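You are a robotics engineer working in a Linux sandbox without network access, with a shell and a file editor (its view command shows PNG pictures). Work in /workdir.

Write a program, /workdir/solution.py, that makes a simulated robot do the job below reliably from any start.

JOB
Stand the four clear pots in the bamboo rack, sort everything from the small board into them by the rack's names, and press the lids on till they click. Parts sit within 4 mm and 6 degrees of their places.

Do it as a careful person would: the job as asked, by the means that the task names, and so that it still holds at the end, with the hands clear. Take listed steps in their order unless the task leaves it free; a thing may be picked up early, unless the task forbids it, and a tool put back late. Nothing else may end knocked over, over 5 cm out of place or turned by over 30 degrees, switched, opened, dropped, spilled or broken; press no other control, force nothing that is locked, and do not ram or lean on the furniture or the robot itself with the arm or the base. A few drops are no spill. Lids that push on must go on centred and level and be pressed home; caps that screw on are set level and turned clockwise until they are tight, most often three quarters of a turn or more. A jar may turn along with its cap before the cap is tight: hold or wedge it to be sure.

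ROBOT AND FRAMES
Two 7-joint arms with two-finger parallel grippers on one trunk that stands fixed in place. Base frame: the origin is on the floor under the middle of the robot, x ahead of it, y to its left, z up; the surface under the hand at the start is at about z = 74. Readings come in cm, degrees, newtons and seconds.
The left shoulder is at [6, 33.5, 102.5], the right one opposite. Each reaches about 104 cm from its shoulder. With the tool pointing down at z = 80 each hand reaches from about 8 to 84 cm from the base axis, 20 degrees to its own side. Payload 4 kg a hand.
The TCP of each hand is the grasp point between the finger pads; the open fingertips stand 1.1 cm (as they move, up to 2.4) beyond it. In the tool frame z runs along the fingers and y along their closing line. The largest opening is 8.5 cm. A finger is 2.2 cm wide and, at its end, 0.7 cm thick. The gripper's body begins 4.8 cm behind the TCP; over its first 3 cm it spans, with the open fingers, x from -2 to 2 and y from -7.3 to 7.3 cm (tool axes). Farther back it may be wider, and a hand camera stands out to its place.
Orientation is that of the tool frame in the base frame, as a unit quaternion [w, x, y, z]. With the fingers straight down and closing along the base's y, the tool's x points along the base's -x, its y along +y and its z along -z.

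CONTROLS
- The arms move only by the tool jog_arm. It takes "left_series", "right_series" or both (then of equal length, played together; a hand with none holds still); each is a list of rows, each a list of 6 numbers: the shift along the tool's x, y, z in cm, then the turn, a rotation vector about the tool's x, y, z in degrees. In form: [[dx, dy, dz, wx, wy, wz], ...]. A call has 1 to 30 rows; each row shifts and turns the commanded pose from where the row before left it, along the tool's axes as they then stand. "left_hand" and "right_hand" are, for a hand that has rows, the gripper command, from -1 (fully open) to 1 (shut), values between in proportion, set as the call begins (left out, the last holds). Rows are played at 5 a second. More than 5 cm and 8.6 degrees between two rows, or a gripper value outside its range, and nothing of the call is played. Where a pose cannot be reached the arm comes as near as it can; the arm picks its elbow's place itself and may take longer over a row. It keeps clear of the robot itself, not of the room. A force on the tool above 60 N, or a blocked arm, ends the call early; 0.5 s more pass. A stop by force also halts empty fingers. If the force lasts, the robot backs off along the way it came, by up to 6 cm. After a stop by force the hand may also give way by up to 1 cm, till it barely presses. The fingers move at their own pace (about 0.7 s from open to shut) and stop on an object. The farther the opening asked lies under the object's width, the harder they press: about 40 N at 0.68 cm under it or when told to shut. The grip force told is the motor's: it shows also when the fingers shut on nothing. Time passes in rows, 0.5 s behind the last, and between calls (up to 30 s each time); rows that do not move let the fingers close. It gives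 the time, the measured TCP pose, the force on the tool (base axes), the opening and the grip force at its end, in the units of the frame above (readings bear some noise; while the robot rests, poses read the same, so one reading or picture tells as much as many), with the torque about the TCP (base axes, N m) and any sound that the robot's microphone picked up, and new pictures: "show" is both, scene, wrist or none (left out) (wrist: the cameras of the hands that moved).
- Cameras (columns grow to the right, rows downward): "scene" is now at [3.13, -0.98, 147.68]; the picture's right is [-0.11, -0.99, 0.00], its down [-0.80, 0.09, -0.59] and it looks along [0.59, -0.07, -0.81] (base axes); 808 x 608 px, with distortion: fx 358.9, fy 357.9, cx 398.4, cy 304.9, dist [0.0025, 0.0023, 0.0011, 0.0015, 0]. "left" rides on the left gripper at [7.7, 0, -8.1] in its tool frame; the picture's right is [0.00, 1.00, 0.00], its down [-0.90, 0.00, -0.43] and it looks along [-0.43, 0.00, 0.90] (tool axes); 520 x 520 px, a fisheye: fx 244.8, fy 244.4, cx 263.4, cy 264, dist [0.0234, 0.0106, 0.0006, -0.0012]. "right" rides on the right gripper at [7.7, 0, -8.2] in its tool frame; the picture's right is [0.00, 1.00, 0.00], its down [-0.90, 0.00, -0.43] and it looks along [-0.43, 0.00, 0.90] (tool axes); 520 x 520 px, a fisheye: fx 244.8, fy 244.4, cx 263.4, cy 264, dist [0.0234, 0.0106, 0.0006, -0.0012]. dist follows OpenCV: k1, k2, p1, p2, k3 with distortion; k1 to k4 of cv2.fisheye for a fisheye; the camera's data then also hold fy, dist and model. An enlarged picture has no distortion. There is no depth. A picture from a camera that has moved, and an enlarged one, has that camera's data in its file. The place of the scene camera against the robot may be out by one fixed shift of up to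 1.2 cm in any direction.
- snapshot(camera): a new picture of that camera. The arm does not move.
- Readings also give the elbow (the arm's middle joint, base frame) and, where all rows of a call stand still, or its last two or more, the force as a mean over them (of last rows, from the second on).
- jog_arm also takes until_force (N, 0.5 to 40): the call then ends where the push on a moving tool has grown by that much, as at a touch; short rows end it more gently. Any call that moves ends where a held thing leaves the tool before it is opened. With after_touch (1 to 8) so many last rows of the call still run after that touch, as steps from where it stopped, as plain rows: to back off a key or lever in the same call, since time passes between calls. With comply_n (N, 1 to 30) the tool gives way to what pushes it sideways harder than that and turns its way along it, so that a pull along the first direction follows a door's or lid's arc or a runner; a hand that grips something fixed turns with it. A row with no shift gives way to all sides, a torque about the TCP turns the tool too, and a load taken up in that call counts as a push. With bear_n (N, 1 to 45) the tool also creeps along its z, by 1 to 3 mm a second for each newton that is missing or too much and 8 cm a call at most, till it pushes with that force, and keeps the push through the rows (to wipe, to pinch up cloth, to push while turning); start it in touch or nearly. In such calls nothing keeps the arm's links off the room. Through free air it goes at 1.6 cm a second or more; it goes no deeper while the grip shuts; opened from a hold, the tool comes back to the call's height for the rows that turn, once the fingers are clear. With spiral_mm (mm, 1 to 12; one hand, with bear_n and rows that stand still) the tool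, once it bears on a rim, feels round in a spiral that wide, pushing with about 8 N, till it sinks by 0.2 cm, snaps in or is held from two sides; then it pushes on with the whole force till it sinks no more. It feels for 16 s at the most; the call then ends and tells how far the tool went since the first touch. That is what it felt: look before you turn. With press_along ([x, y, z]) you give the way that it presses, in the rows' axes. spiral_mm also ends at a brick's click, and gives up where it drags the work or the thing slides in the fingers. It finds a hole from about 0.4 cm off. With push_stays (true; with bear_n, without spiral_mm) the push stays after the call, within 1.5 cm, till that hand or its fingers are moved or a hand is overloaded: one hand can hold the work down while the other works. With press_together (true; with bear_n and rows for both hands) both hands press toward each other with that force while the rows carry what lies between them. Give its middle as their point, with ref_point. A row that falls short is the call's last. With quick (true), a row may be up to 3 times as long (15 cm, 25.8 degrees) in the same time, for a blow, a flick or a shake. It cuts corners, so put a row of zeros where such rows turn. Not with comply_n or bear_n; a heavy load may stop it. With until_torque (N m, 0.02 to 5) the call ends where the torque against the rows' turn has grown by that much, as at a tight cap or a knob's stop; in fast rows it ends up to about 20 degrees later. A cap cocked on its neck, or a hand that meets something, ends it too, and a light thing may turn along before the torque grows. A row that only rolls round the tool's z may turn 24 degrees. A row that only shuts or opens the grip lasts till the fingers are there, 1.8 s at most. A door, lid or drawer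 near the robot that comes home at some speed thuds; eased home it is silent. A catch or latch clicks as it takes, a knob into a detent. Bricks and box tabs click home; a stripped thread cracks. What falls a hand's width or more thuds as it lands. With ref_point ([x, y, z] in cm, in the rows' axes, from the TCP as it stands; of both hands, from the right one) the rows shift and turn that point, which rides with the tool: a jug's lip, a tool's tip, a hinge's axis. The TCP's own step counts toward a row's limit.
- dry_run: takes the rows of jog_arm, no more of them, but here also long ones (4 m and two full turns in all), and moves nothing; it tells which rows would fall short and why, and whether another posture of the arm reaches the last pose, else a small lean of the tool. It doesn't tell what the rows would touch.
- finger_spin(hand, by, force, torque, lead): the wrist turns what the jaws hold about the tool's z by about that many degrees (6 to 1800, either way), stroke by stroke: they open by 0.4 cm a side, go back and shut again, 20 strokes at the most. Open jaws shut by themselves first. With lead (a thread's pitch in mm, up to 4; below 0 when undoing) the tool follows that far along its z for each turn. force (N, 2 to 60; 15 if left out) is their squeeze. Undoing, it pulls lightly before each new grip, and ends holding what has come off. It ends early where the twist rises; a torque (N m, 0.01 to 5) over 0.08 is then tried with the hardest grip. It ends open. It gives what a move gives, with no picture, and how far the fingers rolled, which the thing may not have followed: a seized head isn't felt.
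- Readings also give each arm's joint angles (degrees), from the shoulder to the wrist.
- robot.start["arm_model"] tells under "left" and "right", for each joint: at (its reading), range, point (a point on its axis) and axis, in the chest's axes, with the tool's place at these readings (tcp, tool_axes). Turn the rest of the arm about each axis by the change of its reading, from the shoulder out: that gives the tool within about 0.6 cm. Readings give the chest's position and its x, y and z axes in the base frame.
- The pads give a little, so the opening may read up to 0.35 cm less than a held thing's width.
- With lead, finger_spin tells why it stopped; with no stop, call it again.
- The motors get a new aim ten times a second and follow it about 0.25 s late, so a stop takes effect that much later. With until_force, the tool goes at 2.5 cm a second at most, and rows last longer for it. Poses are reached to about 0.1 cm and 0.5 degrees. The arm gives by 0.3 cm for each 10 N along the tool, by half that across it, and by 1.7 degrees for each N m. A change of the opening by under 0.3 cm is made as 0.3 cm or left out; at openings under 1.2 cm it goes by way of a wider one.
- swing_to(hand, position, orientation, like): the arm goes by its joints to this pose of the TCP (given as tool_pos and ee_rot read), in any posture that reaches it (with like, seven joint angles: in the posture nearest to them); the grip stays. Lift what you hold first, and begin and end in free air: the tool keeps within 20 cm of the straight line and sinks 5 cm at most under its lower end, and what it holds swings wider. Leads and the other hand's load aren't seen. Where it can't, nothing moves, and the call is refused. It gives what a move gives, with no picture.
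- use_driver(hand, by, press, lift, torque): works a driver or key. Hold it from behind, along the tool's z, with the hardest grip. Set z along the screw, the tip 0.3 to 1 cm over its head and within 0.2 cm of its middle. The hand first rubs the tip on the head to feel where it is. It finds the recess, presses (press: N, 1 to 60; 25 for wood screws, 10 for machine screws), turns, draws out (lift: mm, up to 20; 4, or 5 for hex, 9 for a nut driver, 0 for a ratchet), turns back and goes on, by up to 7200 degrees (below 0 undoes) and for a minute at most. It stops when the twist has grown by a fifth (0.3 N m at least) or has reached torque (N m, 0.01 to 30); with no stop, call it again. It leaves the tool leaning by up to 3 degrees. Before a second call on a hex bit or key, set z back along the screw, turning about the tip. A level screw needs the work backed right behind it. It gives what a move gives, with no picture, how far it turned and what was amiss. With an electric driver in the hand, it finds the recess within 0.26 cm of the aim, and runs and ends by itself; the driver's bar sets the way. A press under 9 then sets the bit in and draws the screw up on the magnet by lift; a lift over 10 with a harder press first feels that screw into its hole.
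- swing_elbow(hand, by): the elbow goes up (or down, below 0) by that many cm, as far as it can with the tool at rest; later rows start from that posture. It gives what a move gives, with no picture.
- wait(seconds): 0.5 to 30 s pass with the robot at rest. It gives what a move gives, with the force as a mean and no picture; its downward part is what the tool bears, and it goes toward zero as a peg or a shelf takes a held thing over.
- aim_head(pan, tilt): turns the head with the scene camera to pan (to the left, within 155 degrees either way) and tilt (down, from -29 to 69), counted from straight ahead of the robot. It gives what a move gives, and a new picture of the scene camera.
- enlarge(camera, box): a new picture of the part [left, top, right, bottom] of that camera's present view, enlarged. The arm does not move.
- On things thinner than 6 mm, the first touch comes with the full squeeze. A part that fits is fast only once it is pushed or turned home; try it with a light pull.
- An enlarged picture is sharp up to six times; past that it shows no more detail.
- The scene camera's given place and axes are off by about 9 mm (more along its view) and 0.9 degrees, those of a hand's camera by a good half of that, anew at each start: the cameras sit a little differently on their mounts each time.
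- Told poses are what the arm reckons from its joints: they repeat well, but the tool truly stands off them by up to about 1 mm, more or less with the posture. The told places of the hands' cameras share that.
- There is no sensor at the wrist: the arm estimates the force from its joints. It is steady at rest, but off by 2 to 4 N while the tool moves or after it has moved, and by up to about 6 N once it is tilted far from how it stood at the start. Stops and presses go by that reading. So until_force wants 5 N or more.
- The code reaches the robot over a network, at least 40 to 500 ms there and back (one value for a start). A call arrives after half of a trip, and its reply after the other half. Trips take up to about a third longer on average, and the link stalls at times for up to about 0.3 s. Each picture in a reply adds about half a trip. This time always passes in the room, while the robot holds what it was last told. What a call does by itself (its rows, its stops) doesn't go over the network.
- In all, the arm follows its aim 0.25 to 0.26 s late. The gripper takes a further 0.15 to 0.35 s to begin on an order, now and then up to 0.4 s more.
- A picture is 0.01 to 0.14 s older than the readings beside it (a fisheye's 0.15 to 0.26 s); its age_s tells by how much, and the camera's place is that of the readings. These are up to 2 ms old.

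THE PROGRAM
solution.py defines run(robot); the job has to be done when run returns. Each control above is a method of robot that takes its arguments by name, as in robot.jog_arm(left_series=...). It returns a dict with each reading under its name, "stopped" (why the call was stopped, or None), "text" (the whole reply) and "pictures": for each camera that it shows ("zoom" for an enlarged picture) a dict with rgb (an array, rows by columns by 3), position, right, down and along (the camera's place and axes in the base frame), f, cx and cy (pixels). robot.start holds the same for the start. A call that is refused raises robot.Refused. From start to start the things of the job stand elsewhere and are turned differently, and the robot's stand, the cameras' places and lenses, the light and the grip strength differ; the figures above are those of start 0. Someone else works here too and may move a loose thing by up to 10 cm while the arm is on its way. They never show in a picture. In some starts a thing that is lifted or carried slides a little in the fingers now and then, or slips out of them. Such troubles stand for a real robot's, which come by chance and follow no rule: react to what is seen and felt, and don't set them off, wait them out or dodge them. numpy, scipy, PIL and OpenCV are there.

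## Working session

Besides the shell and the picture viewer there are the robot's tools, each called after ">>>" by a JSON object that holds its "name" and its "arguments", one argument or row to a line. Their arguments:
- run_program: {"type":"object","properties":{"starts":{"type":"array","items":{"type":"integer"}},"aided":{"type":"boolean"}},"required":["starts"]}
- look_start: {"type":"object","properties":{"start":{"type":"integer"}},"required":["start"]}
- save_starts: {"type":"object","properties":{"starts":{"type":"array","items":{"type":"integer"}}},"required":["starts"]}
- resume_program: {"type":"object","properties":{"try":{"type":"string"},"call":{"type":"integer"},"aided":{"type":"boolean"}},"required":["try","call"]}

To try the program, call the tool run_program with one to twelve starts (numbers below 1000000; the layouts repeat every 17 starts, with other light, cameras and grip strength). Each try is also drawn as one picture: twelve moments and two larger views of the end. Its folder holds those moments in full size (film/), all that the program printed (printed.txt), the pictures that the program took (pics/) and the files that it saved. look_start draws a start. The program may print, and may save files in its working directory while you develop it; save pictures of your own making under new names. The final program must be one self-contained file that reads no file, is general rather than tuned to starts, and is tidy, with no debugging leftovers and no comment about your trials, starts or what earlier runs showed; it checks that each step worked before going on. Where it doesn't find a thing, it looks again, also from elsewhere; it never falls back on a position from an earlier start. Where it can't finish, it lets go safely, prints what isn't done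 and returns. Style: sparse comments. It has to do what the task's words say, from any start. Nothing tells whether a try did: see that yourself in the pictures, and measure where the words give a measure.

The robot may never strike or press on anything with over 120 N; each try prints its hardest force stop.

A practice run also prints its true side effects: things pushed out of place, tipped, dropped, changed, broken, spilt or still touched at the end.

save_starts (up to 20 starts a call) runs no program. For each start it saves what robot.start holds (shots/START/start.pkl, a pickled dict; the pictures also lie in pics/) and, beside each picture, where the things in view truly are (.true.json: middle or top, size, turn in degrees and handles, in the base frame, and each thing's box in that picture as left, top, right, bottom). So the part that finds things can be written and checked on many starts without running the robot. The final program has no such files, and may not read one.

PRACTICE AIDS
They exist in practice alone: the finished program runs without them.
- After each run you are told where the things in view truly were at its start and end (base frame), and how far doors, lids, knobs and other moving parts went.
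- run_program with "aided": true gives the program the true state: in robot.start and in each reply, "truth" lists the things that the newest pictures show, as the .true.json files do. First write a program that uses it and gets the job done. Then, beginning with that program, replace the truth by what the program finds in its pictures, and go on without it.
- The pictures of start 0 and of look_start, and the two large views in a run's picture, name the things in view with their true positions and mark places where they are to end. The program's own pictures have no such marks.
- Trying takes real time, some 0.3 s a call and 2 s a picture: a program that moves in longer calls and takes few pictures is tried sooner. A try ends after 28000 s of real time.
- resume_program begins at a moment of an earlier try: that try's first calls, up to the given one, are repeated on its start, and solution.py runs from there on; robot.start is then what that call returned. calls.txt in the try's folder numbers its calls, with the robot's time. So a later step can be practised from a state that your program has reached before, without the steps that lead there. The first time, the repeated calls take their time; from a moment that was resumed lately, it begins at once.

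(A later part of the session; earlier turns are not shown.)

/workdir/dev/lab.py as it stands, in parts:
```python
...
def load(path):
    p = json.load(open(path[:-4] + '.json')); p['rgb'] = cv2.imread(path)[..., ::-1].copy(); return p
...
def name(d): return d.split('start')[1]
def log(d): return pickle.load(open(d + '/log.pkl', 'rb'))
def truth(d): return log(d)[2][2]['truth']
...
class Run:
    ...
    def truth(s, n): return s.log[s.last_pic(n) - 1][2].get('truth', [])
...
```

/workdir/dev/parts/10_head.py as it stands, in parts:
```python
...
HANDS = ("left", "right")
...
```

```bash
cd /workdir/dev; cat > t31.py <<'EOF'
from lab import *
r=Run(sys.argv[1])
for i in range(int(sys.argv[2]),int(sys.argv[3])+1):
    n,k,x=r.log[i-1]
    h=[h for h in HANDS if h+'_series' in k]
    if not h: print(i,n,k); continue
    h=h[0]
    print(i,n,len(k[h+'_series']),'ask',round((1-k[h+'_hand'])*8.5/2,2) if h+'_hand' in k else None,{a:b for a,b in k.items() if h not in a},'t',x['t'],x[h+'_tool_pos'],'w',x[h+'_width'],'gf',x[h+'_gripper_force'],'F',x[h+'_wrist_force'],x.get('heard'),(x['stopped'] or '')[:70])
EOF
python t31.py 019_start27 143 165; python - <<'EOF'
from lab import *
r=Run('019_start27')
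print(r.log[145][2]['text']); print(r.log[146][2]['text'])
for n in (142,156,158,171):
    print(n,[t for t in r.truth(n) if 'jala' in t['name']])
EOF
```

```text
143 jog_arm 2 ask 3.9 {} t 325.1 [54.87, 33.17, 85.15] w 3.92 gf 0.1 F [-0.5, 0.6, 2.3] None 
144 jog_arm 16 ask None {'until_force': 6.0} t 329.0 [54.81, 33.13, 78.05] w 3.87 gf 0.0 F [-0.4, -1.2, 0.5] None 
145 jog_arm 3 ask 2.15 {} t 330.7 [54.82, 33.16, 78.07] w 2.21 gf 0.0 F [-0.8, -1.3, 0.7] None 
146 jog_arm 3 ask 1.85 {} t 332.0 [54.81, 33.17, 78.08] w 1.95 gf 17.8 F [-0.9, -1.3, 0.9] None 
147 jog_arm 4 ask None {} t 333.6 [54.85, 33.21, 80.43] w 1.92 gf 1.9 F [0.6, -0.2, 1.8] None stopped in row 1 (left hand): the held thing left the tool; the comman
148 jog_arm 5 ask 1.85 {} t 335.3 [54.87, 33.2, 80.4] w 1.92 gf 1.5 F [0.6, 0.0, 1.7] None 
149 jog_arm 4 ask 2.75 {} t 337.2 [54.87, 33.2, 80.4] w 2.75 gf 0.0 F [0.6, -0.2, 2.0] None 
150 jog_arm 4 ask 2.75 {} t 338.8 [54.87, 33.2, 80.41] w 2.75 gf 0.1 F [0.6, -0.1, 1.9] None 
151 jog_arm 3 ask None {} t 340.1 [54.83, 33.21, 87.49] w 2.75 gf 0.2 F [-0.3, -0.4, 0.8] None 
152 jog_arm 25 ask None {} t 345.8 [49.99, 46.01, 111.83] w 2.75 gf 0.0 F [0.1, -0.1, 1.9] None 
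153 aim_head {'pan': 0, 'tilt': 50}
154 enlarge {'camera': 'scene', 'box': [98, 221, 358, 474]}
155 enlarge {'camera': 'scene', 'box': [309, 221, 543, 474]}
156 enlarge {'camera': 'scene', 'box': [472, 221, 754, 474]}
157 jog_arm 10 ask 3.9 {} t 360.9 [55.14, 33.52, 85.07] w 3.87 gf 0.0 F [-0.7, -0.9, 0.8] None 
158 snapshot {'camera': 'left'}
159 jog_arm 2 ask 3.9 {} t 368.0 [55.04, 33.43, 85.09] w 3.87 gf 0.1 F [-0.5, -0.6, 0.9] None 
160 jog_arm 15 ask None {'until_force': 6.0} t 371.7 [55.08, 33.37, 78.09] w 3.87 gf 0.2 F [-1.0, -0.4, 2.2] None 
161 jog_arm 3 ask 2.15 {} t 373.4 [55.08, 33.38, 78.11] w 2.16 gf 0.1 F [-0.8, -0.3, 2.2] None 
162 jog_arm 3 ask 1.85 {} t 374.7 [55.08, 33.38, 78.11] w 1.92 gf 0.6 F [-0.7, -0.2, 2.3] None 
163 jog_arm 3 ask 1.55 {} t 376.5 [55.09, 33.38, 78.12] w 1.84 gf 9.5 F [-0.8, -0.3, 2.4] None 
164 jog_arm 4 ask None {} t 378.6 [55.0, 33.43, 84.22] w 1.84 gf 9.4 F [-0.1, -0.6, 1.4] None 
165 jog_arm 20 ask None {} t 383.3 [69.22, -3.07, 84.2] w 1.84 gf 9.4 F [-0.4, 0.5, 1.1] None 
t: 332.0
left_tool_pos: [54.81, 33.17, 78.08]
left_ee_rot: [0.0, 0.94, 0.34, 0.0]
left_wrist_force: [-0.9, -1.3, 0.9]
left_mean force: [-0.83, -1.19, 0.79]
left_wrist_torque: [0.16, -0.07, 0.07]
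left_width: 1.95
left_gripper_force: 17.8
left_joint angles: [12.5, 44.1, 20.3, 97.8, -21.2, 42.0, -21.3]
left_elbow: [34.9, 27.2, 132.59]
right_tool_pos: [54.06, -33.97, 112.96]
right_ee_rot: [-0.001, 0.383, 0.924, 0.0]
right_wrist_force: [-0.8, 0.6, 2.2]
right_mean force: [-0.76, 0.62, 2.18]
right_wrist_torque: [-0.01, -0.08, 0.02]
right_width: 2.08
right_gripper_force: 0.2
right_joint angles: [9.7, 23.7, 19.3, 61.8, -7.7, 95.7, 142.2]
right_elbow: [23.01, -30.7, 140.91]
left joints allow a turn about the tool's z of: [270.0, -190.0]
chest position: [-0.01, -0.01, 102.46]
chest axes: [[1.0, 0.0, 0.0], [0.0, 1.0, 0.0], [0.0, 0.0, 1.0]]
head pan, tilt: [0.0, 50.1]
t: 333.6
left_tool_pos: [54.85, 33.21, 80.43]
left_ee_rot: [0.0, 0.94, 0.34, 0.0]
left_wrist_force: [0.6, -0.2, 1.8]
left_wrist_torque: [0.09, -0.02, -0.03]
left_width: 1.92
left_gripper_force: 1.9
left_joint angles: [13.2, 41.7, 21.4, 97.0, -20.0, 45.0, -22.3]
left_elbow: [33.6, 27.1, 133.72]
right_tool_pos: [54.07, -33.97, 112.96]
right_ee_rot: [-0.001, 0.383, 0.924, 0.0]
right_wrist_force: [0.2, 0.3, 1.6]
right_wrist_torque: [0.01, 0.07, 0.05]
right_width: 2.08
right_gripper_force: 0.0
right_joint angles: [9.7, 23.7, 19.3, 61.8, -7.7, 95.7, 142.2]
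right_elbow: [23.01, -30.7, 140.91]
left joints allow a turn about the tool's z of: [260.0, -190.0]
chest position: [-0.01, -0.01, 102.46]
chest axes: [[1.0, 0.0, 0.0], [0.0, 1.0, 0.0], [0.0, 0.0, 1.0]]
head pan, tilt: [0.0, 50.1]
stopped in row 1 (left hand): the held thing left the tool; the commanded pose is now the measured one
142 [{'name': 'small jalapeno', 'centre': [70.5, 40.1, 75.0], 'size': [4.7, 4.6, 2.0], 'yaw': 32.0, 'tilt': 0, 'foot_top_z': [74.0, 76.0]}, {'name': 'small jalapeno', 'centre': [55.2, 33.0, 76.4], 'size': [4.7, 4.6, 2.0], 'yaw': 171.0, 'tilt': 0, 'foot_top_z': [75.4, 77.4]}]
156 [{'name': 'small jalapeno', 'centre': [70.5, 40.1, 75.0], 'size': [4.7, 4.6, 2.0], 'yaw': 32.0, 'tilt': 0, 'foot_top_z': [74.0, 76.0]}, {'name': 'small jalapeno', 'centre': [55.5, 33.4, 76.4], 'size': [4.7, 4.6, 2.0], 'yaw': 172.0, 'tilt': 0, 'foot_top_z': [75.4, 77.4]}]
158 [{'name': 'small jalapeno', 'centre': [70.5, 40.1, 75.0], 'size': [4.7, 4.6, 2.0], 'yaw': 32.0, 'tilt': 0, 'foot_top_z': [74.0, 76.0]}, {'name': 'small jalapeno', 'centre': [55.5, 33.4, 76.4], 'size': [4.7, 4.6, 2.0], 'yaw': 172.0, 'tilt': 0, 'foot_top_z': [75.4, 77.4]}]
171 [{'name': 'small jalapeno', 'centre': [70.5, 40.1, 75.0], 'size': [4.7, 4.6, 2.0], 'yaw': 32.0, 'tilt': 0, 'foot_top_z': [74.0, 76.0]}, {'name': 'small jalapeno', 'centre': [70.0, -3.1, 76.0], 'size': [4.7, 4.6, 2.0], 'yaw': -169.0, 'tilt': 0, 'foot_top_z': [75.0, 77.0]}]
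```

```bash
cd /workdir; grep -h -A0 "squeeze" runs/01[5-9]*/notes.txt | awk '{print $3, $(NF-4), $(NF-3), $0}' | grep -o "squeeze ([0-9.]*\|w[0-9.]* gf[0-9]*" | paste - - | sort | awk '{k=$2; a[k]=a[k]" "$3"/"$4} END {for (k in a) print k, a[k]}'
```

```text
(3.20  w3.12/gf12awk: cmd. line:1: (FILENAME=- FNR=2) fatal: attempt to access field -3
```

```bash
cd /workdir/dev; cat > t32.py <<'EOF'
from lab import *
import re
out={}
for d in sorted(glob.glob('/workdir/runs/01[3-9]*')+glob.glob('/workdir/runs/0[2-9]*')):
    if not os.path.exists(d+'/notes.txt'): continue
    if len(sys.argv)>1 and not any(os.path.basename(d).startswith(p) for p in sys.argv[1:]): continue
    L=pickle.load(open(d+'/log.pkl','rb')); N=open(d+'/notes.txt').read().split('\n'); kind=None; last=0
    for l in N:
        m=re.match(r'\[(\d+)\] (\w+) \(?(\w*)',l)
        if not m: continue
        if m[2]=='choose': kind=m[3]
        if m[2]=='feel': last=int(m[1])
        if m[2]=='squeeze':
            s=[]
            for i in range(last,int(m[1])+1):
                n,k,x=L[i]; h=[h for h in HANDS if h+'_series' in k]
                if not h or not x: continue
                h=h[0]; ask=f"{(1-k[h+'_hand'])*8.5/2:.2f}" if h+'_hand' in k else 'lift'
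                s.append(f"{ask}>{x[h+'_width']:.2f}/{x[h+'_gripper_force']:.0f}{'!' if x['stopped'] else ''}")
            out.setdefault(kind,[]).append(os.path.basename(d).replace('_start','s')+' '+' '.join(s))
for k in os.environ.get('K','jalapeno').split(','):
    print(k); print('\n'.join(out[k]))
EOF
python t32.py
```

```text
jalapeno
015s17 2.15>2.17/0 1.85>1.99/3 1.55>1.92/13 lift>1.92/13
015s17 2.15>2.13/0 1.85>1.96/4 1.55>1.92/14 lift>1.92/13
015s18 2.15>2.17/0 1.85>1.99/4 1.55>1.92/14 lift>1.92/15
015s18 2.15>2.20/0 1.85>1.96/13 lift>1.96/1!
015s29 2.15>2.12/0 1.85>2.00/4 1.55>1.97/13 lift>1.97/12
015s29 2.15>2.12/0 1.85>2.03/5 1.55>1.97/15 lift>1.97/16
017s17 2.15>2.20/0 1.85>1.84/32 3.90>3.88/0
017s17 2.15>2.20/0 1.85>1.96/1 1.55>1.84/11 lift>1.84/11
017s17 2.15>2.13/0 1.85>1.99/3 1.55>1.92/13 lift>1.92/14
017s18 2.15>2.13/0 1.85>1.99/3 1.55>1.92/15 lift>1.92/15
017s18 2.15>2.20/0 1.85>1.99/3! 1.55>1.92/16 lift>1.92/16
017s18 2.15>2.13/0 1.85>1.99/4 1.55>1.96/16 lift>1.96/16
018s17 2.15>2.17/0 1.85>1.99/4 1.55>1.92/15 lift>1.92/14
018s17 2.15>2.13/0 1.85>1.96/4 1.55>1.92/14 lift>1.92/14
018s18 2.15>2.17/0 1.85>1.92/1! 1.55>1.92/14 lift>1.92/14
018s18 2.15>2.17/0 1.85>2.07/1! 1.55>1.88/10 lift>1.88/10
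018s20 2.15>2.12/0 1.85>1.85/0 1.55>1.51/0 1.25>1.24/0 0.95>0.88/0 3.90>3.97/0
018s20 2.15>2.16/0 1.85>1.99/7 lift>1.99/7
018s20 2.15>2.21/0 1.85>1.99/4 1.55>1.91/18 lift>1.91/18
018s21 2.15>2.20/0 1.85>2.02/6 1.55>1.94/11 lift>1.94/11
018s21 2.15>2.20/0 1.85>1.94/0! 1.55>1.94/12 lift>1.94/12
018s22 2.15>2.12/0 1.85>2.02/4 1.55>1.91/16 lift>1.91/15
018s22 2.15>2.20/0 1.85>2.02/5 1.55>1.94/16 lift>1.94/16
018s28 6.15>6.16/5 5.85>6.08/8 lift>6.08/7
018s28 2.15>2.21/0 1.85>1.96/21 lift>1.88/0!
018s28 2.15>2.16/0 1.85>1.96/2 1.55>1.88/14 lift>1.88/14
018s28 2.15>2.21/0 1.85>1.85/31 1.55>1.88/11 lift>1.88/11
019s19 2.15>2.21/1 1.85>1.99/2! 1.55>1.91/10 lift>1.91/9
019s19 2.15>2.21/0 1.85>1.95/11 lift>1.99/2
019s23 2.15>2.16/0 1.85>2.00/4 1.55>1.96/14 lift>1.96/15
019s23 2.15>2.12/0 1.85>2.00/4 1.55>1.96/16 lift>1.96/15
019s24 2.15>2.12/0 1.85>2.00/4 1.55>1.92/13 lift>1.92/13
019s24 2.15>2.12/0 1.85>2.00/4 1.55>1.88/12 lift>1.88/12
019s25 2.15>2.18/0 1.85>2.05/3 1.55>1.95/15 lift>1.95/15
019s25 2.15>2.11/0 1.85>1.98/5 1.55>1.92/12 lift>1.92/12
019s26 2.15>2.12/0 1.85>1.99/4 1.55>1.91/16 lift>1.91/16
019s26 2.15>2.21/0 1.85>2.52/2! 1.55>1.89/14 lift>1.89/14
019s27 2.15>2.21/0 1.85>1.95/18 lift>1.92/2!
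019s27 2.15>2.16/0 1.85>1.92/1 1.55>1.84/10 lift>1.84/9
019s27 2.15>2.11/0 1.85>2.00/4 1.55>1.92/11 lift>1.92/12
019s29 2.15>2.12/0 1.85>2.00/4 1.55>1.91/12 lift>1.91/12
019s29 2.15>2.12/0 1.85>2.00/5 1.55>1.97/13 lift>1.97/13
019s30 2.15>2.21/0 1.85>2.01/4! 1.55>1.91/16 lift>1.91/16
019s30 2.15>2.21/0 1.85>1.95/13 lift>1.95/2!
019s31 2.15>2.16/0 1.85>2.03/3 1.55>1.96/12 lift>1.96/12
019s31 2.15>2.12/0 1.85>2.00/4 1.55>1.96/13 lift>1.96/12
019s32 2.15>2.13/0 1.85>1.99/8 lift>1.99/7
019s32 2.15>2.13/0 1.85>2.03/4 1.55>1.96/17 lift>1.96/16
019s33 2.15>2.18/0 1.85>1.95/1 1.55>1.87/9 lift>1.87/9
019s33 2.15>2.15/0 1.85>1.83/0 1.55>1.56/0 1.25>1.29/0 0.95>0.94/0 3.90>3.94/0
019s33 2.15>2.11/0 1.85>1.99/4 1.55>1.95/11 lift>1.95/10
```

```bash
cd /workdir/dev; K=onion,thyme,scallion python t32.py 018 019 | cut -c1-150; cat > x1.py <<'EOF'
def run(robot):
    def g(w, n=3):
        r = robot.jog_arm(left_series=[[0]*6]*n, left_hand=max(-1, min(1, 1 - 2*w/8.5)))
        return f"{w}>{r['left_width']:.2f}/{r['left_gripper_force']:.0f}{'!' if r['stopped'] else ''}"
    def wt():
        r = robot.wait(seconds=0.5)
        return f"~{r['left_width']:.2f}/{r['left_gripper_force']:.0f}"
    for seq in ([1.55], [2.15, 1.55]):
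        for i in range(10):
            s = [g(3.9)] + [g(w, 1) for w in seq] + [wt(), wt()]
            print(' '.join(s[1:]))
    g(3.9)
EOF
cp x1.py ../solution.py
```

```text
onion
018s17 3.45>3.44/0 3.15>3.25/3 2.85>3.15/12 lift>3.15/12
018s17 3.45>3.44/0 3.15>3.15/1 2.85>3.08/9 lift>3.08/8
018s17 3.45>3.51/0 3.15>3.29/2 2.85>3.15/11 lift>3.15/11
018s18 3.45>3.48/0 3.15>3.19/0 2.85>3.04/7 lift>3.04/7
018s18 3.45>3.48/0 3.15>3.19/0 2.85>3.00/8 lift>3.00/7
018s18 3.45>3.48/0 3.15>3.15/0 2.85>3.00/8 lift>3.00/8
018s20 3.45>3.49/0 3.15>3.23/0 2.85>3.13/10 lift>3.13/10
018s20 3.45>3.40/0 3.15>3.19/2 2.85>3.09/14 lift>3.09/13
018s20 3.45>3.49/0 3.15>3.28/2 2.85>3.13/13 lift>3.13/13
018s21 3.45>3.46/0 3.15>3.17/1 2.85>3.02/7 lift>3.02/7
018s21 3.45>3.49/0 3.15>3.24/0 2.85>3.13/7 lift>3.13/7
018s21 3.45>3.46/0 3.15>3.17/1 2.85>3.10/7 lift>3.10/7
018s22 3.45>3.49/0 3.15>3.20/1 2.85>3.13/9 lift>3.13/9
018s22 3.45>3.38/0 3.15>3.17/1 2.85>3.10/6 lift>3.10/7
018s22 3.45>3.53/0 3.15>3.28/1 2.85>3.13/13 lift>3.13/12
018s28 3.45>3.44/0 3.15>3.19/2 2.85>3.11/9 lift>3.11/10
018s28 3.45>3.53/0 3.15>3.25/1 2.85>3.11/9 lift>3.11/9
018s28 3.45>3.39/0 3.15>3.19/2 2.85>3.11/10 lift>3.11/10
019s19 3.45>3.49/0 3.15>3.19/0 2.85>3.04/4 2.55>2.96/12 lift>2.96/13
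019s19 3.45>3.49/0 3.15>3.19/0 2.85>3.09/4 2.55>2.96/13 lift>2.96/12
019s19 3.45>3.49/0 3.15>3.28/1 2.85>3.15/8 lift>3.15/8
019s23 3.45>3.48/0 3.15>3.20/0 2.85>3.08/9 lift>3.08/9
019s23 3.45>3.41/0 3.15>3.20/2 2.85>3.12/7 lift>3.12/8
019s23 3.45>3.45/0 3.15>3.24/2 2.85>3.12/10 lift>3.12/11
019s24 3.45>3.48/0 3.15>3.20/0 2.85>3.08/7 lift>3.08/7
019s24 3.45>3.44/0 3.15>3.24/2 2.85>3.12/11 lift>3.12/10
019s24 3.45>3.44/0 3.15>3.24/2 2.85>3.16/12 lift>3.16/12
019s25 3.45>3.46/0 3.15>3.14/0 2.85>3.04/7 lift>3.04/6
019s25 3.45>3.49/0 3.15>3.20/0 2.85>3.07/9 lift>3.07/9
019s25 3.45>3.52/0 3.15>3.23/1 2.85>3.14/9 lift>3.14/9
019s26 3.45>3.44/0 3.15>3.23/2 2.85>3.13/11 lift>3.13/10
019s26 3.45>3.40/0 3.15>3.15/1 2.85>3.04/8 lift>3.04/8
019s26 3.45>3.44/0 3.15>3.23/1 2.85>3.13/10 lift>3.13/11
019s27 3.45>3.47/0 3.15>3.20/5 2.85>3.17/10 lift>3.17/9
019s27 3.45>3.44/0 3.15>3.20/2 2.85>3.07/9 lift>3.07/9
019s27 3.45>3.47/0 3.15>3.20/1 2.85>3.07/8 lift>3.07/8
019s29 3.45>3.48/0 3.15>3.19/0 2.85>3.07/5 2.55>2.96/14 lift>2.96/15
019s29 3.45>3.48/0 3.15>3.25/2 2.85>3.13/10 lift>3.13/10
019s29 3.45>3.45/0 3.15>3.25/2 2.85>3.13/9 lift>3.13/10
019s30 3.45>3.43/0 3.15>3.20/2 2.85>3.14/8 lift>3.07/9
019s30 3.45>3.46/0 3.15>3.20/0 2.85>3.07/7 lift>3.07/6
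019s30 3.45>3.46/0 3.15>3.23/1 2.85>3.07/10 lift>3.07/11
019s31 3.45>3.47/0 3.15>3.20/0 2.85>3.08/6 2.55>3.01/16 lift>3.01/16
019s31 3.45>3.47/0 3.15>3.24/2 2.85>3.11/8 lift>3.11/8
019s31 3.45>3.44/0 3.15>3.17/0 2.85>3.08/7 lift>3.08/8
019s32 3.45>3.46/0 3.15>3.25/1 2.85>3.15/9 lift>3.15/9
019s32 3.45>3.43/0 3.15>3.11/0 2.85>3.01/8 lift>3.01/8
019s32 3.45>3.46/0 3.15>3.25/2 2.85>3.11/10 lift>3.11/10
019s33 3.45>3.43/0 3.15>3.20/2 2.85>3.12/6 lift>3.12/6
019s33 3.45>3.43/0 3.15>3.16/0 2.85>3.08/5 2.55>3.00/13 lift>3.00/14
019s33 3.45>3.51/0 3.15>3.24/1 2.85>3.16/8 lift>3.16/8
thyme
018s17 6.15>6.19/0 5.85>5.93/1 5.55>5.60/0! 5.25>5.60/13 lift>5.57/13
018s17 2.55>2.60/0 2.25>2.32/0 1.95>2.20/8 lift>2.20/8
018s18 2.55>2.56/0 2.25>2.28/2 1.95>2.20/12 lift>2.20/12
018s20 2.55>2.56/0 2.25>2.31/2 1.95>2.21/13 lift>2.21/13
018s21 2.55>2.56/0 2.25>2.27/1 1.95>2.20/8 lift>2.20/8
018s22 2.55>2.59/0 2.25>2.30/1 1.95>2.20/10 lift>2.20/10
018s28 2.55>2.55/0 2.25>2.32/1 1.95>2.24/9 lift>2.24/9
019s19 2.55>2.56/1 2.25>2.29/2 1.95>2.21/8 lift>2.21/7
019s23 2.55>2.52/0 2.25>2.31/3 1.95>2.24/11 lift>2.24/11
019s23 2.55>2.60/0 2.25>2.37/1 1.95>2.24/10 lift>2.24/10
019s24 2.55>2.52/0 2.25>2.32/2 1.95>2.24/10 lift>2.24/10
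019s25 2.55>2.53/0 2.25>2.27/2 1.95>2.21/11 lift>2.21/11
019s26 2.55>2.56/0 2.25>2.31/0 1.95>2.21/8 lift>2.21/8
019s27 2.55>2.53/0 2.25>2.24/0 1.95>2.11/5 1.65>2.03/15 lift>2.03/15
019s29 2.55>2.55/0 2.25>2.29/1 1.95>2.20/7 lift>2.20/8
019s29 2.55>2.61/0 2.25>2.32/0 1.95>2.20/8 lift>2.20/9
019s30 6.15>6.24/0 5.85>5.91/2 5.55>5.81/8 lift>5.81/8
019s30 2.55>2.61/0 2.25>2.31/0 1.95>2.21/12 lift>2.21/12
019s31 2.55>2.52/0 2.25>2.29/2 1.95>2.20/9 lift>2.20/9
019s32 2.55>2.52/0 2.25>2.27/2 1.95>2.20/13 lift>2.20/13
019s33 2.55>2.57/0 2.25>2.26/1 1.95>2.18/6 lift>2.18/6
019s33 2.55>2.61/0 2.25>2.30/0 1.95>2.18/8 lift>2.18/8
scallion
018s17 3.15>3.12/0 2.85>2.83/0 2.55>2.72/8 lift>2.72/8
018s18 3.15>3.19/0 2.85>2.89/0 2.55>2.72/7 lift>2.72/7
018s20 3.15>3.19/0 2.85>2.88/0 2.55>2.73/9 lift>2.73/10
018s21 5.85>6.80/0! 5.55>5.83/7 lift>5.80/7
018s21 3.15>3.13/0 2.85>2.84/0 2.55>2.74/4 2.25>2.63/13 lift>2.63/12
018s22 3.15>3.13/0 2.85>2.84/1 2.55>2.74/6 lift>2.74/7
018s28 3.15>3.16/0 2.85>2.83/0 2.55>2.72/7 lift>2.72/6
019s19 3.15>3.13/0 2.85>2.83/0 2.55>2.75/5 2.25>2.73/14 lift>2.69/14
019s23 3.15>3.16/0 2.85>2.83/0 2.55>2.76/7 lift>2.76/7
019s24 3.15>3.16/0 2.85>2.88/0 2.55>2.72/7 lift>2.72/8
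019s25 3.15>3.20/0 2.85>2.91/1 2.55>2.82/8 lift>2.82/8
019s26 3.15>3.19/0 2.85>2.88/0 2.55>2.75/7 lift>2.75/7
019s27 3.15>3.20/0 2.85>2.88/0 2.55>2.75/7 lift>2.75/7
019s29 3.15>3.13/0 2.85>2.84/0 2.55>2.75/6 lift>2.75/7
019s30 3.15>3.14/0 2.85>2.84/1 2.55>2.71/9 lift>2.71/9
019s31 3.15>3.20/0 2.85>2.88/0 2.55>2.75/6 2.25>2.68/16 lift>2.68/16
019s32 3.15>3.11/0 2.85>2.83/0 2.55>2.73/8 lift>2.73/8
019s32 3.15>3.15/0 2.85>2.83/0 2.55>2.76/7 lift>2.76/7
019s33 3.15>3.16/0 2.85>2.89/1 2.55>2.77/5 2.25>2.69/14 lift>2.69/14
```

>>> {"name": "resume_program", "arguments": {
  "try": "019_start27",
  "call": 144
}}

```text
start 27: the program ran to its end; ended at 456 s after 91 calls; force stops 0; side effects: none; picture: runs/020_start27/film.png
truly, at the start (base frame, cm): bamboo prep rack middle [66.6, -7.8, 75.0], turned -98.0 degrees; prep pot middle [49.4, 10.5, 76.7], turned -95.0 degrees; prep pot middle [47.4, -1.6, 76.7], turned -82.0 degrees; prep pot middle [49.7, -14.1, 76.7], turned -84.0 degrees; prep pot middle [47.6, -27.7, 76.7], turned -91.0 degrees; small peeled onion middle [67.8, 43.8, 75.7], turned -146.0 degrees; small peeled onion middle [62.0, 16.1, 75.6], turned -5.0 degrees; small peeled onion middle [52.9, 40.9, 75.6], turned 134.0 degrees; small jalapeno middle [70.5, 40.1, 75.0], turned 32.0 degrees; small jalapeno middle [55.2, 33.0, 76.4], turned 171.0 degrees; thyme bunch middle [42.6, 38.4, 75.0], turned -178.0 degrees; scallion bunch middle [53.4, 24.2, 76.4], turned -36.0 degrees; prep pot lid middle [46.0, -40.7, 75.6], turned 53.0 degrees; prep pot lid middle [62.0, -37.5, 75.6], turned -15.0 degrees; prep pot lid middle [84.8, -39.6, 75.6], turned -32.0 degrees; prep pot lid middle [75.1, 25.6, 75.6], turned -120.0 degrees
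truly, at the end (base frame, cm): bamboo prep rack middle [66.7, -7.7, 75.0], turned -98.0 degrees; prep pot middle [70.1, 7.3, 77.3], turned -87.0 degrees; prep pot middle [68.7, -2.8, 77.3], turned -103.0 degrees; prep pot middle [67.2, -13.0, 77.3], turned -114.0 degrees; prep pot middle [65.6, -23.0, 77.3], turned -102.0 degrees; small peeled onion middle [70.6, 9.6, 76.7], turned 155.0 degrees; small peeled onion middle [71.6, 5.7, 76.6], turned 71.0 degrees; small peeled onion middle [68.5, 7.1, 76.7], turned -145.0 degrees; small jalapeno middle [55.1, 33.0, 76.4], turned 175.0 degrees; thyme bunch middle [42.6, 38.4, 75.0], turned -178.0 degrees; scallion bunch middle [53.4, 24.2, 76.4], turned -36.0 degrees; prep pot lid middle [46.0, -40.7, 75.6], turned 53.0 degrees; prep pot lid middle [62.0, -37.5, 75.6], turned -15.0 degrees; prep pot lid middle [84.8, -39.6, 75.6], turned -32.0 degrees; prep pot lid middle [75.1, 25.6, 75.6], turned -120.0 degrees; small checkered board middle [55.3, 28.3, 74.7], turned -90.0 degrees
1.55>1.92/13 ~1.92/13 ~1.92/13
1.55>1.95/12 ~1.95/12 ~1.95/12
1.55>1.95/12 ~1.95/12 ~1.95/12
1.55>1.95/12 ~1.95/12 ~1.95/12
1.55>1.95/12 ~1.95/12 ~1.95/12
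1.55>1.95/12 ~1.95/12 ~1.95/12
1.55>1.92/12 ~1.92/13 ~1.92/12
1.55>1.92/12 ~1.92/12 ~1.92/12
1.55>1.92/11 ~1.92/12 ~1.92/12
1.55>1.92/12 ~1.92/12 ~1.92/12
2.15>2.11/0 1.55>1.92/12 ~1.92/12 ~1.92/12
2.15>2.11/0 1.55>1.92/12 ~1.92/12 ~1.92/11
2.15>2.11/0 1.55>1.92/12 ~1.92/12 ~1.92/12
2.15>2.11/0 1.55>1.92/12 ~1.92/12 ~1.92/12
2.15>2.11/0 1.55>1.92/12 ~1.92/12 ~1.92/12
2.15>2.11/0 1.55>1.92/12 ~1.92/12 ~1.92/12
2.15>2.11/0 1.55>1.92/12 ~1.92/12 ~1.92/12
2.15>2.11/0 1.55>1.92/12 ~1.92/12 ~1.92/12
2.15>2.11/0 1.55>1.92/12 ~1.92/12 ~1.92/12
2.15>2.11/0 1.55>1.92/12 ~1.92/12 ~1.92/12
```

```bash
cd /workdir/dev; cat > x0.py <<'EOF'
def tools(robot):
    def g(w, n=1):
        r = robot.jog_arm(left_series=[[0]*6]*n, left_hand=max(-1, min(1, 1 - 2*w/8.5)))
        return f"{w}>{r['left_width']:.2f}/{r['left_gripper_force']:.0f}{'!' if r['stopped'] else ''}"
    def wt():
        r = robot.wait(seconds=0.5)
        return f"~{r['left_width']:.2f}/{r['left_gripper_force']:.0f}"
    return g, wt
EOF
cat x0.py - > ../solution.py <<'EOF'
def run(robot):
    g, wt = tools(robot)
    for w in (2.1, 2.05, 2.0, 1.95, 1.9, 1.85, 1.8, 1.75, 1.7, 1.6):
        s = []
        for i in range(3):
            g(3.9); s += [g(w, 3), wt()]
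        print(' '.join(s))
    for a in (2.1, 2.15, 2.2, 2.25, 2.3, 2.4):
      for b in (1.85, 1.55):
        s = []
        for i in range(2):
            g(3.9); s += [g(a, 3), g(b, 3), wt(), ' | ']
        print(' '.join(s))
    g(3.9)
EOF
```

```text
(no output)
```

>>> {"name": "resume_program", "arguments": {
  "try": "019_start27",
  "call": 144
}}

```text
start 27: the program ran to its end; ended at 610 s after 187 calls; force stops 0; side effects: prep chili1 broken; picture: runs/021_start27/film.png
truly, at the start (base frame, cm): bamboo prep rack middle [66.6, -7.8, 75.0], turned -98.0 degrees; prep pot middle [49.4, 10.5, 76.7], turned -95.0 degrees; prep pot middle [47.4, -1.6, 76.7], turned -82.0 degrees; prep pot middle [49.7, -14.1, 76.7], turned -84.0 degrees; prep pot middle [47.6, -27.7, 76.7], turned -91.0 degrees; small peeled onion middle [67.8, 43.8, 75.7], turned -146.0 degrees; small peeled onion middle [62.0, 16.1, 75.6], turned -5.0 degrees; small peeled onion middle [52.9, 40.9, 75.6], turned 134.0 degrees; small jalapeno middle [70.5, 40.1, 75.0], turned 32.0 degrees; small jalapeno middle [55.2, 33.0, 76.4], turned 171.0 degrees; thyme bunch middle [42.6, 38.4, 75.0], turned -178.0 degrees; scallion bunch middle [53.4, 24.2, 76.4], turned -36.0 degrees; prep pot lid middle [46.0, -40.7, 75.6], turned 53.0 degrees; prep pot lid middle [62.0, -37.5, 75.6], turned -15.0 degrees; prep pot lid middle [84.8, -39.6, 75.6], turned -32.0 degrees; prep pot lid middle [75.1, 25.6, 75.6], turned -120.0 degrees
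truly, at the end (base frame, cm): bamboo prep rack middle [66.7, -7.7, 75.0], turned -98.0 degrees; prep pot middle [70.1, 7.3, 77.3], turned -87.0 degrees; prep pot middle [68.7, -2.8, 77.3], turned -103.0 degrees; prep pot middle [67.2, -13.0, 77.3], turned -114.0 degrees; prep pot middle [65.6, -23.0, 77.3], turned -102.0 degrees; small peeled onion middle [70.6, 9.6, 76.7], turned 155.0 degrees; small peeled onion middle [71.6, 5.7, 76.6], turned 71.0 degrees; small peeled onion middle [68.5, 7.1, 76.7], turned -145.0 degrees; small jalapeno middle [70.5, 40.1, 75.0], turned 32.0 degrees; small jalapeno middle [55.2, 33.2, 76.4], turned 172.0 degrees; thyme bunch middle [42.6, 38.4, 75.0], turned -178.0 degrees; scallion bunch middle [53.4, 24.2, 76.4], turned -36.0 degrees; prep pot lid middle [46.0, -40.7, 75.6], turned 53.0 degrees; prep pot lid middle [62.0, -37.5, 75.6], turned -15.0 degrees; prep pot lid middle [84.8, -39.6, 75.6], turned -32.0 degrees; prep pot lid middle [75.1, 25.6, 75.6], turned -120.0 degrees
2.1>2.08/0 ~2.08/0 2.1>2.08/0 ~2.08/0 2.1>2.08/0 ~2.08/0
2.05>2.08/0 ~2.08/0 2.05>2.08/0 ~2.08/0 2.05>2.08/0 ~2.08/0
2.0>2.03/1 ~2.03/1 2.0>2.03/0 ~2.03/1 2.0>2.08/0 ~2.08/0
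1.95>2.03/2 ~2.03/2 1.95>2.00/3 ~2.00/3 1.95>1.95/0! ~2.00/0
1.9>1.95/2 ~1.95/2 1.9>1.95/1 ~1.95/1 1.9>2.00/1 ~2.00/0
1.85>1.95/2 ~1.95/2 1.85>1.95/3 ~1.95/3 1.85>1.95/1! ~1.95/1
1.8>2.75/0! ~1.89/1 1.8>1.89/0 ~1.89/1 1.8>1.89/0 ~1.89/0
1.75>1.84/2 ~1.84/2 1.75>1.84/4 ~1.84/3 1.75>1.84/2 ~1.84/2
1.7>1.79/1! ~1.84/3 1.7>1.84/4 ~1.84/4 1.7>1.84/4 ~1.84/4
1.6>1.79/6 ~1.79/6 1.6>1.79/5 ~1.79/4 1.6>1.79/6 ~1.79/7
2.1>2.11/0 1.85>1.89/0 ~1.89/1  |  2.1>2.16/0 1.85>1.89/0 ~1.89/1  | 
2.1>2.03/0 1.55>1.79/6 ~1.79/6  |  2.1>2.11/0 1.55>1.79/8 ~1.79/8  | 
2.15>2.21/0 1.85>1.92/0 ~1.92/0  |  2.15>2.21/0 1.85>1.89/0 ~1.89/0  | 
2.15>2.21/0 1.55>1.79/8 ~1.79/7  |  2.15>2.21/0 1.55>1.79/6 ~1.79/5  | 
2.2>2.24/0 1.85>1.89/1 ~1.89/0  |  2.2>2.24/0 1.85>1.89/0 ~1.89/0  | 
2.2>2.16/0 1.55>1.79/6 ~1.79/6  |  2.2>2.21/0 1.55>1.79/8 ~1.79/7  | 
2.25>2.32/0 1.85>1.92/0 ~1.92/0  |  2.25>2.32/0 1.85>1.89/0 ~1.89/0  | 
2.25>2.27/0 1.55>1.79/8 ~1.79/9  |  2.25>2.27/0 1.55>1.79/5 ~1.79/6  | 
2.3>2.32/0 1.85>1.89/0 ~1.89/0  |  2.3>2.37/0 1.85>1.89/1 ~1.89/1  | 
2.3>2.27/0 1.55>1.79/6 ~1.79/6  |  2.3>2.32/0 1.55>1.79/7 ~1.79/8  | 
2.4>2.40/0 1.85>1.92/0 ~1.92/0  |  2.4>2.40/0 1.85>1.92/0 ~1.92/0  | 
2.4>2.40/0 1.55>1.79/8 ~1.79/8  |  2.4>2.40/0 1.55>1.79/8 ~1.79/9  |
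```

```bash
cd /workdir/dev; cat x0.py - > ../solution.py <<'EOF'
def run(robot):
    g, wt = tools(robot)
    for w in (1.7, 1.65, 1.6, 1.5, 1.4, 1.3, 1.2, 1.55):
        s = []
        for i in range(3):
            g(3.9); s += [g(w, 3), wt()]
        print(' '.join(s))
    g(3.9)
EOF
```

```text
(no output)
```

>>> {"name": "resume_program", "arguments": {
  "try": "019_start27",
  "call": 144
}}

```text
start 27: the program ran to its end; ended at 442 s after 73 calls; force stops 0; side effects: none; picture: runs/022_start27/film.png
truly, at the start (base frame, cm): bamboo prep rack middle [66.6, -7.8, 75.0], turned -98.0 degrees; prep pot middle [49.4, 10.5, 76.7], turned -95.0 degrees; prep pot middle [47.4, -1.6, 76.7], turned -82.0 degrees; prep pot middle [49.7, -14.1, 76.7], turned -84.0 degrees; prep pot middle [47.6, -27.7, 76.7], turned -91.0 degrees; small peeled onion middle [67.8, 43.8, 75.7], turned -146.0 degrees; small peeled onion middle [62.0, 16.1, 75.6], turned -5.0 degrees; small peeled onion middle [52.9, 40.9, 75.6], turned 134.0 degrees; small jalapeno middle [70.5, 40.1, 75.0], turned 32.0 degrees; small jalapeno middle [55.2, 33.0, 76.4], turned 171.0 degrees; thyme bunch middle [42.6, 38.4, 75.0], turned -178.0 degrees; scallion bunch middle [53.4, 24.2, 76.4], turned -36.0 degrees; prep pot lid middle [46.0, -40.7, 75.6], turned 53.0 degrees; prep pot lid middle [62.0, -37.5, 75.6], turned -15.0 degrees; prep pot lid middle [84.8, -39.6, 75.6], turned -32.0 degrees; prep pot lid middle [75.1, 25.6, 75.6], turned -120.0 degrees
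truly, at the end (base frame, cm): bamboo prep rack middle [66.7, -7.7, 75.0], turned -98.0 degrees; prep pot middle [70.1, 7.3, 77.3], turned -87.0 degrees; prep pot middle [68.7, -2.8, 77.3], turned -103.0 degrees; prep pot middle [67.2, -13.0, 77.3], turned -114.0 degrees; prep pot middle [65.6, -23.0, 77.3], turned -102.0 degrees; small peeled onion middle [70.6, 9.6, 76.7], turned 155.0 degrees; small peeled onion middle [71.6, 5.7, 76.6], turned 71.0 degrees; small peeled onion middle [68.5, 7.1, 76.7], turned -145.0 degrees; small jalapeno middle [70.5, 40.1, 75.0], turned 32.0 degrees; small jalapeno middle [55.1, 33.1, 76.4], turned 175.0 degrees; thyme bunch middle [42.6, 38.4, 75.0], turned -178.0 degrees; scallion bunch middle [53.4, 24.2, 76.4], turned -36.0 degrees; prep pot lid middle [46.0, -40.7, 75.6], turned 53.0 degrees; prep pot lid middle [62.0, -37.5, 75.6], turned -15.0 degrees; prep pot lid middle [84.8, -39.6, 75.6], turned -32.0 degrees; prep pot lid middle [75.1, 25.6, 75.6], turned -120.0 degrees
1.7>1.95/7 ~1.95/7 1.7>1.95/7 ~1.95/7 1.7>1.95/7 ~1.95/8
1.65>1.95/10 ~1.95/10 1.65>1.95/9 ~1.95/8 1.65>1.95/8 ~1.95/8
1.6>1.95/11 ~1.95/11 1.6>1.95/10 ~1.95/11 1.6>1.95/10 ~1.95/11
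1.5>1.92/14 ~1.92/14 1.5>1.92/15 ~1.92/15 1.5>1.92/15 ~1.92/15
1.4>1.92/19 ~1.92/19 1.4>1.92/17 ~1.92/16 1.4>1.92/20 ~1.92/19
1.3>1.92/20 ~1.92/20 1.3>1.92/20 ~1.92/20 1.3>1.92/20 ~1.92/20
1.2>1.89/24 ~1.89/24 1.2>1.89/23 ~1.89/24 1.2>1.89/24 ~1.89/24
1.55>1.92/11 ~1.92/11 1.55>1.92/12 ~1.92/12 1.55>1.92/12 ~1.92/12
```

```bash
cd /workdir/dev; cat x0.py - > ../solution.py <<'EOF'
def run(robot):
    g, wt = tools(robot)
    for w in (1.2, 1.1, 1.0, 0.9, 0.8, 0.6, 0.0):
        s = []
        g(3.9); s += [g(w, 3), wt(), wt()]
        g(3.9); s += [g(1.55, 3), wt()]
        print(' '.join(s))
    g(3.9)
EOF
```

```text
(no output)
```

>>> {"name": "resume_program", "arguments": {
  "try": "019_start27",
  "call": 144
}}

```text
start 27: the program ran to its end; ended at 402 s after 50 calls; force stops 0; side effects: prep chili1 broken; picture: runs/023_start27/film.png
truly, at the start (base frame, cm): bamboo prep rack middle [66.6, -7.8, 75.0], turned -98.0 degrees; prep pot middle [49.4, 10.5, 76.7], turned -95.0 degrees; prep pot middle [47.4, -1.6, 76.7], turned -82.0 degrees; prep pot middle [49.7, -14.1, 76.7], turned -84.0 degrees; prep pot middle [47.6, -27.7, 76.7], turned -91.0 degrees; small peeled onion middle [67.8, 43.8, 75.7], turned -146.0 degrees; small peeled onion middle [62.0, 16.1, 75.6], turned -5.0 degrees; small peeled onion middle [52.9, 40.9, 75.6], turned 134.0 degrees; small jalapeno middle [70.5, 40.1, 75.0], turned 32.0 degrees; small jalapeno middle [55.2, 33.0, 76.4], turned 171.0 degrees; thyme bunch middle [42.6, 38.4, 75.0], turned -178.0 degrees; scallion bunch middle [53.4, 24.2, 76.4], turned -36.0 degrees; prep pot lid middle [46.0, -40.7, 75.6], turned 53.0 degrees; prep pot lid middle [62.0, -37.5, 75.6], turned -15.0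 degrees; prep pot lid middle [84.8, -39.6, 75.6], turned -32.0 degrees; prep pot lid middle [75.1, 25.6, 75.6], turned -120.0 degrees
truly, at the end (base frame, cm): bamboo prep rack middle [66.7, -7.7, 75.0], turned -98.0 degrees; prep pot middle [70.1, 7.3, 77.3], turned -87.0 degrees; prep pot middle [68.7, -2.8, 77.3], turned -103.0 degrees; prep pot middle [67.2, -13.0, 77.3], turned -114.0 degrees; prep pot middle [65.6, -23.0, 77.3], turned -102.0 degrees; small peeled onion middle [70.6, 9.6, 76.7], turned 155.0 degrees; small peeled onion middle [71.6, 5.7, 76.6], turned 71.0 degrees; small peeled onion middle [68.5, 7.1, 76.7], turned -145.0 degrees; small jalapeno middle [70.5, 40.1, 75.0], turned 32.0 degrees; small jalapeno middle [55.1, 33.1, 76.4], turned 174.0 degrees; thyme bunch middle [42.6, 38.4, 75.0], turned -178.0 degrees; scallion bunch middle [53.4, 24.2, 76.4], turned -36.0 degrees; prep pot lid middle [46.0, -40.7, 75.6], turned 53.0 degrees; prep pot lid middle [62.0, -37.5, 75.6], turned -15.0 degrees; prep pot lid middle [84.8, -39.6, 75.6], turned -32.0 degrees; prep pot lid middle [75.1, 25.6, 75.6], turned -120.0 degrees
1.2>1.89/24 ~1.89/24 ~1.89/25 1.55>1.92/12 ~1.92/11
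1.1>1.84/26 ~1.84/26 ~1.84/26 1.55>1.89/10 ~1.89/11
1.0>1.79/29 ~1.79/28 ~1.79/28 1.55>1.89/9 ~1.89/9
0.9>1.79/29 ~1.79/28 ~1.79/28 1.55>1.84/9 ~1.84/9
0.8>1.68/33 ~1.68/33 ~1.68/33 1.55>1.76/7 ~1.76/6
0.6>1.63/36 ~1.63/36 ~1.63/35 1.55>1.76/5 ~1.76/4
0.0>1.57/40 ~1.52/40 ~1.52/41 1.55>1.63/3 ~1.63/2
```

```bash
cd /workdir/dev; grep -n "squeeze" -B1 ../runs/019_start27/notes.txt | cut -c1-110 | grep -v "^--"; cat x0.py - > ../solution.py <<'EOF'
def run(robot):
    g, wt = tools(robot)
    o = robot.start['left_width']
    nominal = min((3.3, 2.4, 3.0), key=lambda n: min(abs(o - n - s) for s in (1.1, 1.9))) if 0 else 2.4
    for d in (0.6, 0.6, 0.7, 0.8, 0.9, 1.0, 1.2):
        s = []
        g(o); s += [g(round(nominal - d, 2), 3), wt()]
        g(o); s += [g(round(nominal - 0.6, 2), 3)]
        print(' '.join(s))
    g(o)
EOF
```

```text
50-[99] feel ([61.94 16.7  77.06]y90) -> -0.08 at [61.94 16.71 76.98]y90 w5.20 gf0 F[0.2 0.5 0.4] 
51:[102] squeeze (3.30, 6) ->  at [61.94 16.7  77.01]y90 w3.17 gf10 F[0.1 0.5 0.7] 
60-[114] feel ([68.25 43.31 77.06]y135) -> 0.05 at [68.23 43.28 77.11]y135 w5.25 gf0 F[-0.1  0.9  2.2] 
61:[117] squeeze (3.30, 6) ->  at [68.24 43.29 77.13]y135 w3.07 gf9 F[-0.3  0.6  2.6] 
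70-[129] feel ([52.81 40.13 77.06]y90) -> -0.03 at [52.84 40.26 77.04]y90 w5.15 gf0 F[-1.4  0.1  0.7] 
71:[132] squeeze (3.30, 6) ->  at [52.84 40.26 77.06]y90 w3.07 gf8 F[-1.4  0.   1.4] 
80-[144] feel ([54.8  33.14 78.1 ]y-140) -> -0.05 at [54.81 33.13 78.05]y-140 w3.87 gf0 F[-0.4 -1.2  0.5] 
81:[146] squeeze (2.00, 6) ->  at [54.81 33.17 78.08]y-140 w1.95 gf18 F[-0.9 -1.3  0.9] 
89-[160] feel ([55.04 33.39 78.1 ]y40) -> -0.01 at [55.08 33.37 78.09]y40 w3.87 gf0 F[-1.  -0.4  2.2] 
90:[163] squeeze (2.00, 6) ->  at [55.09 33.38 78.12]y40 w1.84 gf10 F[-0.8 -0.3  2.4] 
99-[175] feel ([70.58 39.99 76.55]y80) -> 0.12 at [70.6  39.91 76.67]y80 w3.92 gf0 F[-1.1 -0.9  1.9] 
100:[178] squeeze (2.00, 6) ->  at [70.6  39.91 76.69]y80 w1.92 gf11 F[-1.1 -0.7  1.9] 
110-[191] feel ([41.83 37.85 76.58]y-157) -> 0.09 at [41.76 37.87 76.67]y-157 w4.32 gf0 F[-1.   0.1  0.3] 
111:[195] squeeze (2.40, 6) ->  at [41.75 37.87 76.72]y-157 w2.03 gf15 F[-1.2  0.6  1.5] 
120-[208] feel ([54.09 24.26 78.11]y10r-0p-15) -> -0.00 at [54.08 24.29 78.11]y10r0p-15 w4.88 gf0 F[-1.   1.3 
121:[211] squeeze (3.00, 6) ->  at [54.07 24.29 78.13]y10r0p-15 w2.75 gf7 F[-1.   1.1  2.6] 
```

>>> {"name": "resume_program", "arguments": {
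  "try": "019_start27",
  "call": 191
}}

```text
start 27: the program ran to its end; ended at 511 s after 36 calls; force stops 0; side effects: prep chili1 broken; picture: runs/024_start27/film.png
truly, at the start (base frame, cm): bamboo prep rack middle [66.6, -7.8, 75.0], turned -98.0 degrees; prep pot middle [49.4, 10.5, 76.7], turned -95.0 degrees; prep pot middle [47.4, -1.6, 76.7], turned -82.0 degrees; prep pot middle [49.7, -14.1, 76.7], turned -84.0 degrees; prep pot middle [47.6, -27.7, 76.7], turned -91.0 degrees; small peeled onion middle [67.8, 43.8, 75.7], turned -146.0 degrees; small peeled onion middle [62.0, 16.1, 75.6], turned -5.0 degrees; small peeled onion middle [52.9, 40.9, 75.6], turned 134.0 degrees; small jalapeno middle [70.5, 40.1, 75.0], turned 32.0 degrees; small jalapeno middle [55.2, 33.0, 76.4], turned 171.0 degrees; thyme bunch middle [42.6, 38.4, 75.0], turned -178.0 degrees; scallion bunch middle [53.4, 24.2, 76.4], turned -36.0 degrees; prep pot lid middle [46.0, -40.7, 75.6], turned 53.0 degrees; prep pot lid middle [62.0, -37.5, 75.6], turned -15.0 degrees; prep pot lid middle [84.8, -39.6, 75.6], turned -32.0 degrees; prep pot lid middle [75.1, 25.6, 75.6], turned -120.0 degrees
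truly, at the end (base frame, cm): bamboo prep rack middle [66.7, -7.7, 75.0], turned -98.0 degrees; prep pot middle [70.1, 7.3, 77.3], turned -87.0 degrees; prep pot middle [68.7, -2.8, 77.3], turned -103.0 degrees; prep pot middle [67.2, -13.0, 77.3], turned -114.0 degrees; prep pot middle [65.6, -23.0, 77.3], turned -102.0 degrees; small peeled onion middle [70.6, 9.6, 76.7], turned 154.0 degrees; small peeled onion middle [71.6, 5.7, 76.6], turned 72.0 degrees; small peeled onion middle [68.5, 7.1, 76.7], turned -145.0 degrees; small jalapeno middle [66.9, -3.3, 75.8], turned 67.0 degrees; small jalapeno middle [70.1, -3.1, 76.0], turned -168.0 degrees; thyme bunch middle [42.8, 38.3, 75.0], turned 165.0 degrees; scallion bunch middle [53.4, 24.1, 76.4], turned -36.0 degrees; prep pot lid middle [46.0, -40.7, 75.6], turned 53.0 degrees; prep pot lid middle [62.0, -37.5, 75.6], turned -15.0 degrees; prep pot lid middle [84.8, -39.6, 75.6], turned -32.0 degrees; prep pot lid middle [75.1, 25.6, 75.6], turned -120.0 degrees
1.8>2.11/9 ~2.11/10 1.8>2.16/10
1.8>2.16/10 ~2.16/10 1.8>2.11/12
1.7>2.11/14 ~2.11/14 1.8>2.11/10
1.6>2.08/17 ~2.08/17 1.8>2.16/11
1.5>2.08/21 ~2.08/21 1.8>2.11/11
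1.4>2.08/23 ~2.08/23 1.8>2.11/10
1.2>2.03/32 ~2.03/32 1.8>2.16/11
```

```bash
cd /workdir/dev; cat x0.py - > ../solution.py <<'EOF'
def run(robot):
    g, wt = tools(robot)
    o = robot.start['left_width']
    nominal = 3.3 if o > 5.05 else 3.0
    for d in (0.6, 0.6, 0.7, 0.8, 0.9, 1.0, 1.2):
        s = []
        g(o); s += [g(round(nominal - d, 2), 3), wt()]
        g(o); s += [g(round(nominal - 0.6, 2), 3)]
        print(' '.join(s))
    g(o)
EOF
```

```text
(no output)
```

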